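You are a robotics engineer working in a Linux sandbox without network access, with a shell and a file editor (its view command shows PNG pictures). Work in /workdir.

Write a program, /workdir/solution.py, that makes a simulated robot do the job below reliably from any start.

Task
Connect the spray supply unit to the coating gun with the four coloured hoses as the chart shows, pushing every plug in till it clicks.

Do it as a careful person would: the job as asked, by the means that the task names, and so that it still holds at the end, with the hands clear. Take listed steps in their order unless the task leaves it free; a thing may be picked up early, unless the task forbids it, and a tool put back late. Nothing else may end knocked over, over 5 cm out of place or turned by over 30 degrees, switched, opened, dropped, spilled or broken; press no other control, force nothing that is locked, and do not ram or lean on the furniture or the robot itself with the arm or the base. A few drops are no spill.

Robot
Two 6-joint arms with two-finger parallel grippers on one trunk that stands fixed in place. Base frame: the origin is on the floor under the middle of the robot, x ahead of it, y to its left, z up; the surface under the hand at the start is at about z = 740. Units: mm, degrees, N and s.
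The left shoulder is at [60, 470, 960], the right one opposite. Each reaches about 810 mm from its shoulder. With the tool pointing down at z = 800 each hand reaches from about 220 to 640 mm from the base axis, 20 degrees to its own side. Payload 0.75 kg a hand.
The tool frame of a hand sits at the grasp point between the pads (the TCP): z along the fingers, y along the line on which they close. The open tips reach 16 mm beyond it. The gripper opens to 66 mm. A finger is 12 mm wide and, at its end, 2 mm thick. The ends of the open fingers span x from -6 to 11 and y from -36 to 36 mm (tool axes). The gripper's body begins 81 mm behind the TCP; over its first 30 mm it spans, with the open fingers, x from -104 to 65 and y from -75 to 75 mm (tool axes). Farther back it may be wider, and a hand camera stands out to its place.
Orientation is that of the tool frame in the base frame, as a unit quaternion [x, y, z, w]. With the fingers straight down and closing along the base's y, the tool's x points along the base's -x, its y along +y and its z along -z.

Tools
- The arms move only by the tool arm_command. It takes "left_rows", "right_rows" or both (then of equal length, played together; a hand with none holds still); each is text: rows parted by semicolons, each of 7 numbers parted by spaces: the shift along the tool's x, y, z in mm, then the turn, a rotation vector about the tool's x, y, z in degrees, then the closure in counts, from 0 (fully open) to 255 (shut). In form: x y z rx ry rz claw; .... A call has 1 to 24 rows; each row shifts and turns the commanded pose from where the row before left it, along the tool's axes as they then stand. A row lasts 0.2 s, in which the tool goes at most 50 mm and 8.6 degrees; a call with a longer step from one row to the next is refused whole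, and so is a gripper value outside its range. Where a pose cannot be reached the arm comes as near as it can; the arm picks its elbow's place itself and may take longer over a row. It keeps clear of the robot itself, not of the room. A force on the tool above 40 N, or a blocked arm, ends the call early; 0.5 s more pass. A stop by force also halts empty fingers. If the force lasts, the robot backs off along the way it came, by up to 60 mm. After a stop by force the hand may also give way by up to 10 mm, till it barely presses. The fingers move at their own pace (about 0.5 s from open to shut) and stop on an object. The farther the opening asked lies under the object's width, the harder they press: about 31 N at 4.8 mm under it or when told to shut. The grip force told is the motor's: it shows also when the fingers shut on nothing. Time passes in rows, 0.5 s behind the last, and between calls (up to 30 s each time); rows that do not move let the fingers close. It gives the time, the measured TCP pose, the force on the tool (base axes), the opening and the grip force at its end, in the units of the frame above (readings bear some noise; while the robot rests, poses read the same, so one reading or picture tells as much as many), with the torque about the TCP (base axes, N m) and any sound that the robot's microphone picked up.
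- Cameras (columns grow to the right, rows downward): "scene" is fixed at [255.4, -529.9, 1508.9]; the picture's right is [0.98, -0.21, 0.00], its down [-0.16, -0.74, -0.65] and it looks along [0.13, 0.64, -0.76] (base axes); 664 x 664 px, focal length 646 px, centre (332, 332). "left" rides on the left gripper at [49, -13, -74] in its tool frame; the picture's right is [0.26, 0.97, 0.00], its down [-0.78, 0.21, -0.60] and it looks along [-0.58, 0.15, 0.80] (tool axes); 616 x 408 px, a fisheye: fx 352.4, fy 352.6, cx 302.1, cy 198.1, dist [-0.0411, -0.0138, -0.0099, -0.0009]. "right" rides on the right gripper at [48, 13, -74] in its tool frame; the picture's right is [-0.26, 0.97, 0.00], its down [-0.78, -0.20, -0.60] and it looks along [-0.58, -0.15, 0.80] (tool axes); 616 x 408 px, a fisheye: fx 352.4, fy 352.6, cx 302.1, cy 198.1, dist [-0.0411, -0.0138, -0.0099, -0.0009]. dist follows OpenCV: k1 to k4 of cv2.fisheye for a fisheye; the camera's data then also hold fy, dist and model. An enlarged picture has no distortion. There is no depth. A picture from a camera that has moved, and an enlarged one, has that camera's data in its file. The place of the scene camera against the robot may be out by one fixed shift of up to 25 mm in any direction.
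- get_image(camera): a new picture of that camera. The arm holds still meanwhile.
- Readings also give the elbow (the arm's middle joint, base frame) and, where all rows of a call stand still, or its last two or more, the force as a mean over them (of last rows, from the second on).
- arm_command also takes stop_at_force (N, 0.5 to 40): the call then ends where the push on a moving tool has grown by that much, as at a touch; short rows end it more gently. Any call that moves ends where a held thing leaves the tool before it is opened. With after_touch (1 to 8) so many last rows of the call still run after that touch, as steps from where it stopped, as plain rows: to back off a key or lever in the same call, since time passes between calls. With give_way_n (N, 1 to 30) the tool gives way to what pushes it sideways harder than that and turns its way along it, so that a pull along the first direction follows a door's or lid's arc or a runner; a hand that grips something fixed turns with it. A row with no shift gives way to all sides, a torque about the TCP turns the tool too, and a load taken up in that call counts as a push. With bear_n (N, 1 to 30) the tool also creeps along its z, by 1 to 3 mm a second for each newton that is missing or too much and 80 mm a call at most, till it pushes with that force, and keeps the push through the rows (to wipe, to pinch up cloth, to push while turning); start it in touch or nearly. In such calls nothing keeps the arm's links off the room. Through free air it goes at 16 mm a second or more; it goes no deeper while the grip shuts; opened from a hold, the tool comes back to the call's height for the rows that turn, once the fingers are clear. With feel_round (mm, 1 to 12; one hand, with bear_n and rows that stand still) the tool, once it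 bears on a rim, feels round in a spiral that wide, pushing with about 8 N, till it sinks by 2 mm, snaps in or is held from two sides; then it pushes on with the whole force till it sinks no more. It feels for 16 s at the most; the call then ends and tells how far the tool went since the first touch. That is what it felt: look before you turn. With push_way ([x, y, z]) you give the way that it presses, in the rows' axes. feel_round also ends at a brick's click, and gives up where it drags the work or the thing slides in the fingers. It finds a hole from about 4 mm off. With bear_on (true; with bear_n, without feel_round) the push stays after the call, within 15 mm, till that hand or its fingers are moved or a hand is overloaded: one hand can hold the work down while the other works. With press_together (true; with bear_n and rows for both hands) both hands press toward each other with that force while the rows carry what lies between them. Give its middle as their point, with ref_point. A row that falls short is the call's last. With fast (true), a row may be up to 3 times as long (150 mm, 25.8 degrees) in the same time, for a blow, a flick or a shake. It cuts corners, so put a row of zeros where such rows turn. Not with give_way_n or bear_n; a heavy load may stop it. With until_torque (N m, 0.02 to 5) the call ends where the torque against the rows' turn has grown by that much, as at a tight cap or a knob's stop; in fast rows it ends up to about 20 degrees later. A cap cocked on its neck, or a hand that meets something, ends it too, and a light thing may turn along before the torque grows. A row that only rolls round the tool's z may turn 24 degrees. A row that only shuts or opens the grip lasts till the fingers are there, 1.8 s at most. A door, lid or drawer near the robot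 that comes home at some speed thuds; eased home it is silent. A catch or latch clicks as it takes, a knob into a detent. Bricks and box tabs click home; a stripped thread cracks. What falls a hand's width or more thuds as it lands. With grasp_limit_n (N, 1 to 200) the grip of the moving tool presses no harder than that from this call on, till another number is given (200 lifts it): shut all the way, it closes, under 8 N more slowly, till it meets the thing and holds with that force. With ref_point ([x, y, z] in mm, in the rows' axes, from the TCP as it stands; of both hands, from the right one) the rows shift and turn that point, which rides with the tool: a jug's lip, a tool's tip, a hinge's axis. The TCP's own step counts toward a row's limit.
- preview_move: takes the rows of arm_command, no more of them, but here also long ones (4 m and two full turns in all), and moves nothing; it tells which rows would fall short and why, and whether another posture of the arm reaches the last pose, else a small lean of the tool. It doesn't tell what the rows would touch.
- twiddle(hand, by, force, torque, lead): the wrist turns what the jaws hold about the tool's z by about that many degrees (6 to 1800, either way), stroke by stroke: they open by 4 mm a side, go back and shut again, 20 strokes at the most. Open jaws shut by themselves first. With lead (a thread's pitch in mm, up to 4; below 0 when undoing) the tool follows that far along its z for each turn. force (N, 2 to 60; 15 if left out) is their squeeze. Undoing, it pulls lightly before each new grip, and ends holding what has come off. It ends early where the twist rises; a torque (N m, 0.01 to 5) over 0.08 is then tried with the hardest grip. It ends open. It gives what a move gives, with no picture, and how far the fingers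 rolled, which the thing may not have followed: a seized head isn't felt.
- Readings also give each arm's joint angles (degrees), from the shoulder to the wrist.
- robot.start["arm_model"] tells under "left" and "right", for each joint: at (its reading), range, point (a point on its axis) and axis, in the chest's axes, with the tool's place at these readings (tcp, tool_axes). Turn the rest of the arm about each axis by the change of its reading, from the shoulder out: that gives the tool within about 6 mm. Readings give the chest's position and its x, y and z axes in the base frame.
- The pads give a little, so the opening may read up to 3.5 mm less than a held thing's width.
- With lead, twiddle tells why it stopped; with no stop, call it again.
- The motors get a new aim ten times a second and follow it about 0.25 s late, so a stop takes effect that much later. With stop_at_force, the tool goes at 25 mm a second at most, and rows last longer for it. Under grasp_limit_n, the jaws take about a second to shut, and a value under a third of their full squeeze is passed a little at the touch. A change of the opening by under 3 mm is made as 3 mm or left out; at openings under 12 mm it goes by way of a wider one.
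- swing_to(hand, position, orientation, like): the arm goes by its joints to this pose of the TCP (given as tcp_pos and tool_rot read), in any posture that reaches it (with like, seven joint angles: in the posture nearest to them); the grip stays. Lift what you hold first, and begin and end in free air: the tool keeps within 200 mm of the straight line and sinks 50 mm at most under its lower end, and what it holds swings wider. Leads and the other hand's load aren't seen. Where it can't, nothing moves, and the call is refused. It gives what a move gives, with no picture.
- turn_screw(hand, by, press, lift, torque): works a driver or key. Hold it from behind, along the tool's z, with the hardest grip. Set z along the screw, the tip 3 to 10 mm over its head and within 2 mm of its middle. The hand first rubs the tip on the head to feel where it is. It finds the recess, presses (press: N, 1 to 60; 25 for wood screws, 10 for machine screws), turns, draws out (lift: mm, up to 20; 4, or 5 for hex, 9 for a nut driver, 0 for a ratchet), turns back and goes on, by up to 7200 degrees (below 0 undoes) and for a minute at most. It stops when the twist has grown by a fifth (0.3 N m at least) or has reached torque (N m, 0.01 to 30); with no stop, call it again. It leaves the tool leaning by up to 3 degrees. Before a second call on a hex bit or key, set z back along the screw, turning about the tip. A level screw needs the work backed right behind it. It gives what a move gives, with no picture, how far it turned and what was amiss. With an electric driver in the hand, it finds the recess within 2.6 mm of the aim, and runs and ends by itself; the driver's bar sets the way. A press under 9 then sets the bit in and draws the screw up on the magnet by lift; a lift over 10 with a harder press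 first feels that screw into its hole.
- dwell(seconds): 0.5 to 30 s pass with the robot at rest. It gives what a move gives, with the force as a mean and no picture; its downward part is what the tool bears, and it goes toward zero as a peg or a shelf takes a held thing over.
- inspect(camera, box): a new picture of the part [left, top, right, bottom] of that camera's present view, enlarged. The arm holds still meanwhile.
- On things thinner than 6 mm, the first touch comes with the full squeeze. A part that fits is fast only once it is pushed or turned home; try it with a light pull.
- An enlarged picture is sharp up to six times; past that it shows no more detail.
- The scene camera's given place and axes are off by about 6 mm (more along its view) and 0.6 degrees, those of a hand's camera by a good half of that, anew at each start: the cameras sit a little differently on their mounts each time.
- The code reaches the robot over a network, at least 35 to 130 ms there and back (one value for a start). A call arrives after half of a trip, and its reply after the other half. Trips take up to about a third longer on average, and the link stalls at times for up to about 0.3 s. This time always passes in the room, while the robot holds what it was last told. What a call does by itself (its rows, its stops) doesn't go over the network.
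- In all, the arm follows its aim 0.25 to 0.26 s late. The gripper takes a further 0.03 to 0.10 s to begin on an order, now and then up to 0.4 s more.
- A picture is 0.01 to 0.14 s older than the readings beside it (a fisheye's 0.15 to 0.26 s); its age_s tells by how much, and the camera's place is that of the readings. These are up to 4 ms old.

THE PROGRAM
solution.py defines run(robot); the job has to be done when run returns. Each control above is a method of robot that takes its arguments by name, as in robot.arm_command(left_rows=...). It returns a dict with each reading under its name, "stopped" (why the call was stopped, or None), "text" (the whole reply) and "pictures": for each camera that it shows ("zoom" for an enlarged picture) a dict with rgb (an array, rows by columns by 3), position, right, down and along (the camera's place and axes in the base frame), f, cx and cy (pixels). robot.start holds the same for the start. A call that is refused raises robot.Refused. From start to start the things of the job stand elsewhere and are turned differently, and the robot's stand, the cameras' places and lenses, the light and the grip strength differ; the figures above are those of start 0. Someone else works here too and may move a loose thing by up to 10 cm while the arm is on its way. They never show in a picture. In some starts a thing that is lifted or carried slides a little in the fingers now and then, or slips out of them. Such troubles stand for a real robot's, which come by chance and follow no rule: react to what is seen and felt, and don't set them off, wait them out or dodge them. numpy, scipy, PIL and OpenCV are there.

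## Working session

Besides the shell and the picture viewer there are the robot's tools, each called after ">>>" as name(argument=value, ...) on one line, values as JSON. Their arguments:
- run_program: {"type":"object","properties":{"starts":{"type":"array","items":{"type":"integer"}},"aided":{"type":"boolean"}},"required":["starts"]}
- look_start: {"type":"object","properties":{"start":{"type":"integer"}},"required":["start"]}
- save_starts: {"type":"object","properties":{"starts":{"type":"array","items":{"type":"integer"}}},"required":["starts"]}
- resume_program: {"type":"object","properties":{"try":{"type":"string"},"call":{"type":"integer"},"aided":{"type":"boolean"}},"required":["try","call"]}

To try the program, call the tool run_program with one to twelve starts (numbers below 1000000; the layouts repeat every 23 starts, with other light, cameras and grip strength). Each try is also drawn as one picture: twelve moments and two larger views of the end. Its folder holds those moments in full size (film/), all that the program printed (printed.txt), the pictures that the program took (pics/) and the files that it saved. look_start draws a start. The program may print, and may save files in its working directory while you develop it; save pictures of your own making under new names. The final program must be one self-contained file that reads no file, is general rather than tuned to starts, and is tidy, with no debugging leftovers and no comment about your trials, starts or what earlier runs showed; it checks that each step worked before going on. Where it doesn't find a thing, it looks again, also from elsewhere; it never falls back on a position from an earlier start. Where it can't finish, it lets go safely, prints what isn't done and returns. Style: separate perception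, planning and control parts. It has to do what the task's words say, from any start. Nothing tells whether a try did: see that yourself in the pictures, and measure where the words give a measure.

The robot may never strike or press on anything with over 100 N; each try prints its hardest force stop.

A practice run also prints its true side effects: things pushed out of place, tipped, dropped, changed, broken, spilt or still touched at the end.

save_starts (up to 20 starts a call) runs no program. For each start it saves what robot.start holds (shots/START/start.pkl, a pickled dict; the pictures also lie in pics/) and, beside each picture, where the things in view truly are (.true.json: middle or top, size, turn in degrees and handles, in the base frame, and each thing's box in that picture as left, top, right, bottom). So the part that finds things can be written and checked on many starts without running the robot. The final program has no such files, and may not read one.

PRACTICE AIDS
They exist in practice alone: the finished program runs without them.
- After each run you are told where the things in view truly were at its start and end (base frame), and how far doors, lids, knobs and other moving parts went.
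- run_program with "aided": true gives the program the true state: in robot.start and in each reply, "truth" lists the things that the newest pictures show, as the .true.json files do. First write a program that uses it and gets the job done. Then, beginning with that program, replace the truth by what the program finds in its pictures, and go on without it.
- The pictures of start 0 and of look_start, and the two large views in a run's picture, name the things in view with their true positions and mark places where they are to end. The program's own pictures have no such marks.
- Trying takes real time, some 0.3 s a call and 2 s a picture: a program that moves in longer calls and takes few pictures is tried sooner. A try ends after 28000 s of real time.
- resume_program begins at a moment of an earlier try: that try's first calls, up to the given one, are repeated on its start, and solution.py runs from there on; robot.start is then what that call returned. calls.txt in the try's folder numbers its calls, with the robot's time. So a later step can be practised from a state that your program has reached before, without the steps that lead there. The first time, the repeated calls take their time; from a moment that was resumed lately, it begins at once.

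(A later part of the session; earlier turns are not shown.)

```bash
cd /workdir && cat parts/12_bench.py parts/20_plan.py
```

```text
# ----- Hoses

def clutter(view, colour, plug, boxes):
    """What else lies round a plug: points on the tops of the other hoses and plugs."""
    steps = np.arange(-64, 64.1, 1.0)
    level = lying([*plug.p[:2], plug.p[2] - 3], plug.heading)
    local = grid(steps, steps, [0]).reshape(len(steps), len(steps), 3)
    points = level.place(local)
    body = Box(np.array([-PLUG_HALF, -HEX_RADIUS, -HEX_RADIUS]), np.array([PLUG_HALF, HEX_RADIUS, HEX_RADIUS]))
    facing = rolled_to(plug, view.eye - plug.p)
    seen = (view.shows(view.at_height(view.project(points), TABLE), boxes)
            & ~hidden_by(body.planes(1.0), facing.local(view.eye), facing.local(points)))
    own_hose = (local[..., 0] < -15) & (np.abs(local[..., 1]) < 3 - 0.2 * local[..., 0])
    pixels = view.project(points)
    found = []
    for name, image in view.colours.items():
        covered = (sample(image, pixels) > 0.6) & seen & ~(own_hose & (name == colour))
        inside = cv2.distanceTransform(covered.astype(np.uint8), cv2.DIST_L2, 3)
        thick = cv2.dilate((inside > 6).astype(np.uint8), np.ones((9, 9), np.uint8))
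        top = np.where(thick, np.minimum(6 + 2 * inside, 15), np.minimum(3 + 2 * inside, 7)) - 4.5
        found.append((points + top[..., None] * Z_AXIS)[::2, ::2][inside[::2, ::2] > 1.2])
    return np.vstack(found)


def lies_on(view, colour, plug, margin=-1.2):
    """Whether a hose of this colour covers a part of the plug or of a margin beside it, across it or lengthwise."""
    across = np.linspace(-1, 1, 9) * (HEX_RADIUS + margin)
    lines = rolled_to(plug, view.eye - plug.p).place(grid(np.arange(-5, 12), across, [0]))
    return (sample(view.colours[colour], view.project(lines)) > 0.6).reshape(-1, len(across)).mean(0).max() > 0.33


def hose_traces(view, points, boxes):
    """For each colour, how wide the hose shows in each row of points, and where its middle lies in that row."""
    pixels, seen = view.project(points), view.shows(points, boxes)
    traces = {}
    for colour, image in view.colours.items():
        covered = ((sample(image, pixels) > 0.5) & seen).astype(np.uint8)
        covered = cv2.morphologyEx(covered, cv2.MORPH_OPEN, np.ones((2, 2)))
        _, parts, sizes, _ = cv2.connectedComponentsWithStats(covered)
        covered = (parts > 0) & (sizes[parts, cv2.CC_STAT_HEIGHT] > 25)
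        widths = covered.sum(1)
        traces[colour] = widths, (covered * points[..., 0]).sum(1) / widths.clip(1)
    return traces


def crossings(view, middle, boxes):
    """Where loose hoses cross near the middle: the upper one's colour, the lower one's and the y of the place."""
    ys, xs = np.arange(-180, 181.0), np.arange(-145, 146.0)
    points = middle + grid(ys, xs, [5]).reshape(len(ys), len(xs), 3)[..., [1, 0, 2]]
    traces, found = hose_traces(view, points, boxes), []
    for upper, lower in itertools.permutations(traces, 2):
        (over, first), (under, second) = traces[upper], traces[lower]
        apart = np.flatnonzero((over > 4) & (under > 4) & (np.abs(np.abs(first - second) - 14) < 8))
        for a, b in zip(apart, apart[1:]):
            if (first - second)[a] * (first - second)[b] < 0 and over[a:b].min() > 3 > under[a:b].min():
                found.append((upper, lower, middle[1] + ys[(a + b) // 2]))
    return found


# ----- The bench

def socket_row(view, unit):
    """The longest row of the unit's sockets in the view, from left to right. The supply unit has the light face."""
    found = []
    for ahead in (140, 175, 220, 275, 340):
        rings = find_rings(view, np.array([view.eye[0] + ahead, view.eye[1], SOCKET_Z]), (300, 80))
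        found += [ring for ring in view.at_height(view.project(rings), SOCKET_Z)
                  if 0.8 < (ring[0] - view.eye[0]) / ahead < 1.25
                  and all(np.linalg.norm(ring - other) > 15 for other in found)]
    rings = []
    for ring in sorted(found, key=lambda point: -point[1]):
        light, beside = (np.median(sample(view.tone[..., 1], view.project(ring + grid([0], ys, [-2, 0, 2]))))
                         for ys in ([-7, 7], [-20, 20]))
        if (beside > 0.88 * light) == (unit == 'supply'):
            rings.append(ring)
    rows = []
    for ring in rings:
        row = next((row for row in rows if abs(row[-1][1] - ring[1] - SOCKET_PITCH) < 6
                    and abs(row[-1][0] - ring[0]) < 11), None)
        if row is None:
            rows.append([ring])
        else:
            row.append(ring)
    return np.array(max(rows, key=len, default=[]))


def known_rings(view, sockets):
    """Which of a row of sockets the view shows, and where."""
    rings = find_rings(view, sockets.mean(0), (115, 45))[:6]
    if not len(rings):
        return [], []
    offsets = (rings[:, None] - sockets).reshape(-1, 3)
    gaps = np.linalg.norm(rings[:, None] - sockets - offsets[:, None, None], axis=-1)
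    best = gaps[np.argmax((gaps < 6).sum((1, 2)) - np.linalg.norm(offsets, axis=1) / 40)]
    indices = np.flatnonzero(best.min(0) < 6)
    return indices, rings[best.argmin(0)[indices]]


def sharpened(view, rings, unit):
    """The rings' places after a fit of their outlines, where that fits."""
    fits = [fit_ring(view, ring, RING_RADIUS[unit], [6, 6, 6]) for ring in rings]
    return np.array([place if support > 0.4 else ring for ring, (place, support) in zip(rings, fits)])


class Bench:
    """Where the two units stand, and how each arm truly lies against its readings."""
    ERRORS = np.array([1.2, 0.8, 1.2, 3.5, 2, 2.5, 1.5, 1.5, 2, 0.35, 0.35, 0.35])  # see Chain.corrected

    def __init__(self, start):
        self.middles = {}
        self.chains = {side: Chain(start, side) for side in ('left', 'right')}
        self.mounts, self.sightings = {}, []

    def socket(self, unit, index):
        return np.array([*self.middles[unit], SOCKET_Z]) + np.multiply.outer(1.5 - index, SOCKET_PITCH * Y_AXIS)

    def boxes(self):
        boxes = []
        for unit, (x, y) in self.middles.items():
            for set_back, height in ((0, UNIT_HEIGHT[unit]), UNIT_TOP_LOAD[unit]):
                boxes.append(Box(np.array([x + set_back, y - UNIT_HALF_WIDTH + set_back, TABLE - 50]),
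                                 np.array([x + UNIT_DEPTH, y + UNIT_HALF_WIDTH - set_back, TABLE + height])))
        return boxes

    def add_rings(self, side, view, unit, indices, rings):
        """Takes in some of a unit's rings as a hand saw them (all of them the first time), and fits everything anew."""
        self.middles.setdefault(unit, rings.mean(0)[:2])
        self.mounts[side] = view.mount
        self.sightings.append((side, view, unit, np.array(indices), view.project(rings)))
        units, given = list(self.middles), [chain.given for chain in self.chains.values()]
        count = 2 * len(self.ERRORS)

        def misses(values):
            errors = values[:count].reshape(2, -1) * self.ERRORS
            self.chains = {chain.side: chain.corrected(error) for chain, error in zip(given, errors)}
            self.middles = dict(zip(units, values[count:].reshape(-1, 2)))
            parts = [values[:count], np.diff(values[count::2]) / 2]  # the units stand side by side
            for seen_by, seen, name, sockets, pixels in self.sightings:
                hand = self.chains[seen_by].forward(seen.joints)[0]
                moved = View(seen.picture, hand, self.mounts[seen_by], seen.opening)
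                miss = moved.project(self.socket(name, sockets)) - pixels
                parts += [(miss - miss.mean(0)).ravel() / 0.5, miss.mean(0) / 0.9]
            return np.concatenate(parts)

        first = np.r_[np.zeros(count), np.ravel([self.middles[name] for name in units])]
        rough = least_squares(misses, first).x
        misses(least_squares(misses, rough, loss='soft_l1', f_scale=2.0).x)


# ======================================================================================================
# Planning
# ======================================================================================================

def tool_axes(yaw, pitch, roll=0.0):
    """The tool's orientation. At yaw 0 a held plug points ahead; pitch leans the fingertips that way."""
    angles = np.stack(np.broadcast_arrays(yaw, roll, np.negative(pitch)), -1)
    return Rotation.from_euler('ZXY', angles, degrees=True).as_matrix() * [-1, 1, -1]


def body_room(hands):
    """How far the hand stays from where the robot would stop it to spare its own stand."""
    stand = Box(np.array([-400, -700, 0.0]), np.array([125, 700, 810.0]))
    return (stand.distance(hands.place(np.array([[-16, 0, -117.0], [-12, 0, -39]]))) - [128, 95]).min(-1)


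class Chain:
    """The joints of one arm."""
    MOVING = [0, 1, 3, 4, 5, 6]
    MARGIN = np.array([8, 5, 8, 8, 8, 4])
    LONGEST_REACH = 580.0  # from the shoulder to the wrist; farther out, friction swamps the force reading
    SHORTEST_REACH = 205.0
    HAND_LENGTH = 200.0

    def __init__(self, start, side):
        model = start['arm_model'][side]
        chest = Pose(np.array(start['chest position'], float), np.array(start['chest axes'], float).T)
        self.side = side
        self.outward = 1 if side == 'left' else -1
        self.rest = np.array(model['at'], float)[self.MOVING]
        self.limits = np.array(model['range'], float)[self.MOVING]
        self.points = chest.place(np.array(model['point'], float)[self.MOVING])
        self.axes = unit_vector(np.array(model['axis'], float)[self.MOVING] @ chest.R.T)
        self.tool = chest @ Pose(np.array(model['tcp'], float),
                                 Rotation.from_matrix(np.transpose(model['tool_axes'])).as_matrix())
        self.shoulder = np.array([60, self.outward * 470, 960.0])
        self.limits[3], self.limits[4, 0] = (-133, 133), 7  # the wrist neither straightens nor flips over
        self.given = self

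    def corrected(self, errors):
        """The chain as it truly is: errors holds those of the six joints' zeros, and the tool's shift and turn."""
        true = copy.copy(self.given)
        true.rest = self.given.rest - errors[:6]
        true.tool = self.given.tool @ Pose(errors[6:9], turn(errors[9:]))
        return true

    def forward(self, joints):
        """The tool's pose, and how it changes with each joint."""
        link, axes, points = Pose(np.zeros(3)), [], []
        for axis, point, angle in zip(self.axes, self.points, np.radians(joints - self.rest)):
            axes.append(link.R @ axis)
            points.append(link.place(point))
            swing = cv2.Rodrigues(axis * angle)[0]
            link = link @ Pose(point - swing @ point, swing)
        tool = link @ self.tool
        return tool, np.hstack([np.cross(axes, tool.p - np.array(points)), self.HAND_LENGTH * np.array(axes)]).T

    def solve(self, pose, joints):
        """The joint angles for a pose, nearest to the given ones, and by how much they miss it."""
        for _ in range(25):
            tool, slopes = self.forward(joints)
            error = np.r_[pose.p - tool.p, self.HAND_LENGTH * cv2.Rodrigues(pose.R @ tool.R.T)[0].ravel()]
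            miss = np.linalg.norm(error)
            if miss < 0.01:
                break
            step = slopes.T @ np.linalg.solve(slopes @ slopes.T + min(4 * miss, 400) * np.eye(6), error)
            joints = joints + np.degrees(step) * min(1, 0.3 / np.abs(step).max())
        return joints, miss

    def angles(self, pose):
        """Yaw, pitch and roll of the tool, with the yaw in the range that this wrist can turn through."""
        yaw, roll, pitch = Rotation.from_matrix(pose.R * [-1, 1, -1]).as_euler('ZXY', degrees=True)
        lowest = -180 - 40 * self.outward
        return np.array([(yaw - lowest) % 360 + lowest, -pitch, roll])

    def between(self, start, end, stride):
        """Poses from start to end, at most a stride and 7 degrees apart."""
        first, last = self.angles(start), self.angles(end)
        count = int(max(np.linalg.norm(end.p - start.p) / stride, np.abs(last - first).sum() / 7)) + 1
        return [Pose(start.p + (end.p - start.p) * part, tool_axes(*(first + (last - first) * part)))
                for part in np.arange(1, count + 1) / count]

    def stretch(self, pose):
        return np.linalg.norm(pose.p - self.HAND_LENGTH * pose.R[..., 2] - self.shoulder, axis=-1)

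    def strain(self, hands):
        """A cost for poses near the ends of the arm's range."""
        stretch = self.stretch(hands)
        return (0.04 * np.clip(stretch - 525, 0, None) + 0.1 * np.clip(30 - body_room(hands), 0, None)
                + 100 * ((stretch > self.LONGEST_REACH - 5) | (stretch < self.SHORTEST_REACH) | (body_room(hands) < 3)))

    def reaches(self, pose):
        if not self.SHORTEST_REACH < self.stretch(pose) < self.LONGEST_REACH:
            return False
        joints = self.rest
        for waypoint in self.between(self.tool, pose, 1e3)[::-6][::-1]:
            joints, miss = self.solve(waypoint, joints)
        return (miss < 1 and body_room(self.given.forward(joints)[0]) > 12
                and np.all((joints > self.limits[:, 0] + self.MARGIN) & (joints < self.limits[:, 1] - self.MARGIN)))


def hand_points(opening):
    """Points on the fingers, the rail, the camera and the motor, in the tool frame."""
    parts = [grid([-26, 0, 26], np.linspace(-76, 76, 17), [-72, -102]),
             grid([-45, -70, -95, -120], [-30, 0, 30], [-90, -140]),
             grid([45, 68], [-28, 0, 28], [-68, -100]),
             grid([-42, 42], [-42, 42], [-130, -165, -200])]
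    for height in (0, 4, 9, 16, 24, 34, 44, 54, 64, 74):
        rise = min(height, 64)
        outer = opening / 2 + 2 + min(0.44 * height, 25)
        parts.append(grid(np.linspace(TIP_X[0] - 1 - 0.38 * rise, TIP_X[1] + 1 + 0.34 * rise, 3),
                          [-outer, -opening / 2, opening / 2, outer], [TIP_Z - height]))
    return np.vstack(parts)


def clearance(hands, opening, boxes):
    """How far the hand stays from the boxes, in each of a stack of poses. Errors grow from the tips up."""
    points = hand_points(opening)
    doubt = 0.03 * (TIP_Z - points[:, 2])
    placed = hands.place(points)
    return np.min([np.full(len(placed), 100.0)] + [(box.distance(placed) - doubt).min(-1) for box in boxes], axis=0)


def stacked(poses):
    return Pose(np.array([pose.p for pose in poses]), np.array([pose.R for pose in poses]))


def backed(hand, by):
    return hand.shifted(-by * hand.R[:, 2])


def viewpoint(chain, mount, target, distance, ways, boxes):
    """The first pose of these (yaw, pitch) that the arm reaches, with the target between the fingers; or None."""
    for yaw, pitch in ways:
        axes = tool_axes(yaw, pitch)
        hand = Pose(target - axes @ mount.place(distance * Z_AXIS), axes)
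        if hand.p[2] > TABLE + 70 and clearance(stacked([hand]), FULL_OPENING, boxes) > 20 and chain.reaches(hand):
            return hand
    return None


def inward(chain, pitch, yaws=(0, 15, 30, 45, 60)):
    """Ways to look at something from the front, turning ever more to the other arm's side."""
< truncated lines 295-306 >
...d = min(12, clearance(stacked([start, goal]), opening, boxes).min() - 1)
    near = np.linalg.norm(goal.p - start.p) < 60 and np.abs(chain.angles(goal) - chain.angles(start)).max() < 30
    for height in [0] * int(near) + [TABLE + 100, TABLE + 130, TABLE + 160]:
        ends = [end.shifted(-unit_vector(end.R[:, 2] - Z_AXIS) * 1.03 * max(height - end.p[2], 0))
                for end in (start, goal)]
        stops = [start, *ends, goal]
        path = [pose for a, b in zip(stops, stops[1:]) for pose in chain.between(a, b, 12)]
        if clearance(stacked(path), opening, boxes).min() >= wanted:
            break
    return [stop for stop, last in zip(stops[1:], stops) if stop is goal or np.linalg.norm(stop.p - last.p) > 1]


def plug_box(socket, margin=0.0):
    half = HEX_RADIUS + margin
    return Box(socket - [SEAT + PLUG_HALF + margin, half, half], socket + [0, half, half])


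@dataclass(frozen=True)
class Grasp:
    """A way to take a lying plug: by its hexagon, or by its hose right behind the ferrule."""
    skew: float
    pitch: float
    roll: float
    along: float
    opening: float

    @property
    def on_hose(self):
        return self.along < -PLUG_HALF

    @property
    def width(self):
        return 8.0 if self.on_hose else 18.0

    @cached_property
    def hand(self):
        """The hand's pose in the plug's frame as the fingers meet it, with their tips down at the table."""
        axes = tool_axes(self.skew, self.pitch, self.roll)
        pad = np.array([np.mean(TIP_X), 0, TIP_Z])
        corners = grid(TIP_X, [-self.width / 2 - 1, self.width / 2 + 1], [TIP_Z]) - pad
        depth = ((corners @ axes.T)[:, 2].min() + 9.0) / -axes[2, 2]
        return Pose(self.along * X_AXIS - axes @ (pad - depth * Z_AXIS), axes)

    def on(self, plug):
        """The hand's pose as the fingers meet this plug. The hose of a plug that dips or is aloft follows its axis."""
        level = lying(plug.p, plug.heading)
        follows = self.on_hose and (plug.tilt < -10 or is_aloft(plug))
        return level.shifted(follows * self.along * (plug.R[:, 0] - level.R[:, 0])) @ self.hand

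    @cached_property
    def depth(self):
        return TIP_Z - self.hand.local(self.along * X_AXIS)[2]

    @cached_property
    def upright(self):
        """The hand's pose in the plug's frame once the plug lies square in the fingers, and they stand level."""
        hand = replace(self, skew=180 * (self.skew == 180)).hand
        return Pose(np.zeros(3), turn([-np.degrees(np.arctan(hand.R[2, 1] / hand.R[1, 1])), 0, 0])) @ hand

    @property
    def rise(self):
        """How much farther back a rolled hand has to stay while its fingers are open."""
        return (self.opening - self.width) / 2 * np.tan(np.radians(abs(self.roll)))

    @property
    def risk(self):
        """A cost for grasps that are askew, narrow or shallow, and so may miss or hold badly."""
        narrow, shallow = self.opening < 25, max((4.3 if self.on_hose else 6.8) - self.depth, 0)
        return (abs(self.skew) % 180 * (0.3 if narrow else 0.12) + 0.08 * abs(self.roll) + 2.0 * shallow ** 2 + narrow
                + 2 * (self.skew == 180) + 3 * self.on_hose)


def either_way(*values):
    return sorted({sign * value for value in values for sign in (1, -1)})


USUAL_GRASP = Grasp(0, 26, 0, -3, 28)
PLUGGING_GRASPS = [Grasp(*values) for values in itertools.product(
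    either_way(0, 10, 20), (22, 15, 30, 38), either_way(0, 10, 18), (-3, -7, 2), (28, 22))]
SHIFTING_GRASPS = [Grasp(*values) for values in itertools.chain(
    itertools.product((0, 15, -15, 180), either_way(0, 15), either_way(0, 15, 25), either_way(0, 7), (26, 22)),
    itertools.product((0, 15, -15, 180), either_way(0, 15), either_way(0, 20, 30, 38), (-31,), (15,)),
    itertools.product(either_way(0, 15), (30, 42), either_way(0, 15), (0, -7), (26,)))]


def grasp_costs(grasps, plug, obstacles, boxes):
    """The hand's pose for each grasp, and a cost that grows with the risk of missing or of touching something."""
    hands = stacked([backed(grasp.on(plug), grasp.rise) for grasp in grasps])
    costs = np.array([grasp.risk for grasp in grasps])
    openings = np.array([grasp.opening for grasp in grasps])
    for opening in set(openings):
        some = openings == opening
        chosen = Pose(hands.p[some], hands.R[some])
        room = clearance(chosen, opening, boxes)
        costs[some] += 0.25 * np.clip(7 - room, 0, None) ** 2
        local = np.einsum('gpi,gij->gpj', obstacles - chosen.p[:, None], chosen.R)
        local[..., 1] = np.abs(local[..., 1])
        normals, offsets = (np.delete(part, 1, 0) for part in finger_planes(opening, 1, 1.0))
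        costs[some] += 0.5 * (offsets - local @ normals.T).min(-1, initial=3).clip(0).sum(1)
    return hands, costs


def slide_free(plug, grasp, obstacles):
    """The shift along its axis that takes a plug from under a hose that lies across it, before it is lifted."""
    level = lying(plug.p, plug.heading)
    along, across, _ = level.local(obstacles).T
    for slide, low, high in ((-35, grasp.along + 8, 45), (45, grasp.along - 40, grasp.along + 8)):
        sides = np.sign(across[(low < along) & (along < high) & (np.abs(np.abs(across) - 15) < 7)])
        if min((sides > 0).sum(), (sides < 0).sum()) > 5:
            return slide * level.R[:, 0]
    return np.zeros(3)


def plugging_pose(grip, socket, roll, short=0.0, lean=(0, 0)):
    """The hand's pose that holds the plug in the socket, or so much short of it; grip is the hand in the plug's frame.

    A plug jams when it is a few degrees askew. Its tip is raised a little, since the push will lower it;
    lean raises it further and turns it to the left.
    """
    axes = turn([0, -2 - lean[0], lean[1]])
    return Pose(socket - short * X_AXIS, axes) @ Pose(-SEAT * X_AXIS, turn([roll, 0, 0])) @ grip


def best_roll(chain, grip, socket, boxes):
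    """The roll about the plug's axis that suits the arm best for plugging, and its cost."""
    upright = -chain.angles(grip)[2]
    leans = np.arange(-40, 41, 5.0)
    hands = stacked([plugging_pose(grip, socket, upright + lean) for lean in leans])
    tight = np.clip(5 - clearance(hands, 24, boxes), 0, None)
    costs = 0.0015 * leans ** 2 + 1.3 * chain.strain(hands) + 0.25 * tight ** 2
    return upright + leans[costs.argmin()], costs.min()


@dataclass(frozen=True, eq=False)
class Plan:
    side: str
    grasp: Grasp
    hand: Pose
    cost: float
    plugs_in: bool


def cheapest(chain, grasps, hands, costs, plugs_in):
    costs = costs + chain.strain(hands)
    return [Plan(chain.side, grasps[k], Pose(hands.p[k], hands.R[k]), costs[k], plugs_in)
            for k in np.argsort(costs)[:150] if costs[k] < 80]


def plugging_plans(chain, plug, obstacles, socket, boxes):
    """Grasps with which this arm might take the plug and push it into the socket."""
    grasps = PLUGGING_GRASPS
    if abs(plug.tilt) > 10:
        grasps = grasps + [replace(grasp, pitch=min(grasp.pitch + plug.tilt, 55)) for grasp in grasps]
    hands, costs = grasp_costs(grasps, plug, obstacles, boxes)
    plugging = {}
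    for k, grasp in enumerate(grasps):
        key = grasp.pitch, grasp.along
        if key not in plugging:
            held = replace(grasp, skew=0, pitch=grasp.pitch - plug.tilt, roll=0)
            plugging[key] = (best_roll(chain, held.hand, socket, boxes)[1] + 0.06 * abs(held.pitch - 22)
                             + 2 * max(held.pitch - 42, 0) + 0.15 * abs(held.along + 3))
        costs[k] += plugging[key]
    return cheapest(chain, grasps, hands, costs, True)


def shifting_plans(chain, plug, obstacles, boxes):
    """Grasps with which this arm might move the plug to a better place."""
    hands, costs = grasp_costs(SHIFTING_GRASPS, plug, obstacles, boxes)
    costs += [0.05 * abs(grasp.pitch) + 0.1 * abs(grasp.along) * (not grasp.on_hose) for grasp in SHIFTING_GRASPS]
    return cheapest(chain, SHIFTING_GRASPS, hands, costs, False)


@dataclass(eq=False)
class Link:
    """One end of a hose, and the socket that it belongs in."""
    colour: str
    unit: str
    index: int
    socket: np.ndarray
    place: np.ndarray  # where its plug was last seen, or is first looked for
    other: 'Link' = None
    under: set = field(default_factory=set)  # the links whose hoses lie across this end's way
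    pinned_by: set = field(default_factory=set)  # those whose hoses lie on its plug
    plug: Pose = None
    done: bool = False
    lost: bool = False  # whether its plug was sought on the table in vain
    pressed: bool = False  # whether its plug has had a second push
    tries: int = 0
    shifts: int = 0
    handicaps: dict = field(default_factory=lambda: {'left': 0.0, 'right': 0.0})

    def __str__(self):
        return f'{self.colour} hose to socket {self.index + 1} of the {self.unit} unit'

    @property
    def outward(self):
        return OUTWARD[self.unit]

    @property
    def in_socket(self):
        return self.plug is not None and np.linalg.norm(self.plug.p - seated(self.socket).p) < 17

    @property
    def aloft(self):
        return self.plug is not None and is_aloft(self.plug) and not self.in_socket

    @property
    def exposed(self):
        """Whether the plug lies so far out that it may be pushed off the table, or too close to the robot."""
        return self.place[0] < max(self.socket[0] - 190, 262)

    @property
    def rest(self):
        """Where the plug comes to lie when the other end of its hose is plugged in first."""
        return np.array([self.place[0], self.other.socket[1] + self.outward * HOSE_REACH, TABLE + HEX_RADIUS])

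    def beyond(self, places):
        """How far outward of the socket the places lie."""
        return self.outward * (places[..., 1] - self.socket[1])

    def drag_other(self):
        """Notes that this end has been moved, and the other one with it."""
        if not self.other.done:
            y = self.place[1] - self.outward * (HOSE_LENGTH + 2 * PLUG_HALF)
            place = self.other.place * [1, 0, 1] + y * Y_AXIS
            self.other.plug, self.other.place = None, self.other.rest if self.done else place

    def cramped(self, place):
        """Whether a plug at the place lies close against the unit's face."""
        middle = self.socket[1] + (self.index - 1.5) * SOCKET_PITCH
        return int(place[0] > self.socket[0] - 35 and abs(place[1] - middle) < UNIT_HALF_WIDTH + PLUG_HALF)

    def covers(self, place):
        """Whether the hose, once plugged in, hangs over the place. Near the socket it is most in the way."""
        angles = np.radians(np.arange(0, 91, 10))
        bow = self.socket[:2] - np.c_[36 + 165 * np.sin(angles), self.outward * 130 * (1 - np.cos(angles))]
        return (np.linalg.norm(bow - place[:2], axis=1) < np.interp(angles, [0.2, 0.6], [45, 25])).any()


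def urgency(link):
    """Hoses near the table's edge go first, before others can sweep them off it, and are finished at once."""
    return 300 - link.place[0] if link.other.done else -min(link.place[0], link.other.place[0])


def burials(link, plugged):
    """How many plugs have to be taken from under the plugged links' hoses, if a hose goes on with this end."""
    places = [link.place] if link.other.done else [link.place, link.other.rest]
    return sum(any(each.covers(place) for each in plugged if each.colour != link.colour) for place in places)


def trapped(links, plugged):
    """The colours of the hoses that have a buried plug, whichever end they go on with."""
    ends = [link for link in links if link not in plugged]
    return {link.colour for link in ends} - {link.colour for link in ends if not burials(link, plugged)}


def awkwardness(link):
    """A cost for beginning a hose with this end. The other end is better pulled than pushed, and left in the open."""
    far = link.other
    pushed = far.beyond(far.rest) - far.beyond(far.place)
    return ((80 if far.exposed else 0.5 * max(pushed, 0)) + 0.15 * max(-pushed, 0) + 0.3 * link.place[0]
            + 60 * (link.cramped(link.place) + far.cramped(far.rest)))


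def has_to_wait(link):
    """Whether lifting this end would drag a loose hose. Of two that are wound round each other, the inner is first."""
    return any(not (top.done or link in top.under and link.other.done and link.beyond(top.socket) > 0)
               for top in link.under)


def lateness(link, links):
    """The link with the least lateness goes next."""
    plugged = [each for each in links if each.done]
    cost = -max(urgency(each) for each in links if not each.done and (each is link or link in each.under))
    cost += 1000 * has_to_wait(link) + 150 * max(link.tries - link.shifts - 1, 0)
    cost += 3500 * any(not each.done for each in link.pinned_by)
    cost += 500 * (not link.other.done and burials(link, plugged) > burials(link.other, plugged))
    cost += 1500 * len(trapped(links, [*plugged, link]) - trapped(links, plugged) - {link.colour})
    return cost + 0.01 * awkwardness(link)


def plan_spot(chains, carrier, link, grasp, least, view, boxes):
    """A clear place that the carrier reaches with the link's plug, and from which an arm can plug it in; or None.

    The place lies well away from the table's edge, and if possible at least so far beyond the socket.
    """
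    plug, socket = link.plug, link.socket
    heading = link.outward * np.clip((link.outward * plug.heading + 90) % 360 - 90, 55, 90)
    places = grid(socket[0] - np.arange(70, 170, 15), plug.p[1] + np.arange(-220, 221, 20), [TABLE + HEX_RADIUS])
    points = places[:, None] + grid(np.arange(-30, 31, 4), np.arange(-24, 25, 4), [-3]) @ turn([0, 0, heading]).T
    covered = np.max([sample(image, view.project(points)) for image in view.colours.values()], axis=0)
    beyond = link.beyond(places)
    costs = (60 * np.where(view.shows(points), covered, 0.12).mean(1) + 0.015 * np.linalg.norm(places - plug.p, axis=1)
             + 0.1 * np.clip(beyond - max(link.beyond(plug.p), least + 40), 0, None)
             + 0.05 * np.clip(least - beyond, 0, None) + 0.06 * np.clip(socket[0] - 130 - places[:, 0], 0, None)
             + link.other.done * 0.3 * np.clip(np.linalg.norm(places - link.other.socket, axis=1) - 440, 0, None))
    spots = [lying(place, heading) for place in places]
    hands, next_hands = (stacked([spot @ hand for spot in spots]) for hand in (grasp.upright, USUAL_GRASP.hand))
    costs += carrier.strain(hands) + 100 * (clearance(hands, grasp.opening, boxes) < 10)
    pluggers = [chain for chain in chains if best_roll(chain, USUAL_GRASP.hand, socket, [])[1] < 50]
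    costs += np.min([chain.strain(next_hands) for chain in pluggers or chains], axis=0).clip(0, 20)
    costs += 0.3 * np.clip(15 - clearance(next_hands, USUAL_GRASP.opening, boxes), 0, None)
    for k in np.argsort(costs)[:80]:
        hand = spots[k] @ grasp.upright
        if costs[k] < 100 and carrier.reaches(hand) and carrier.reaches(backed(hand, 70)):
            return spots[k]
    return None
```

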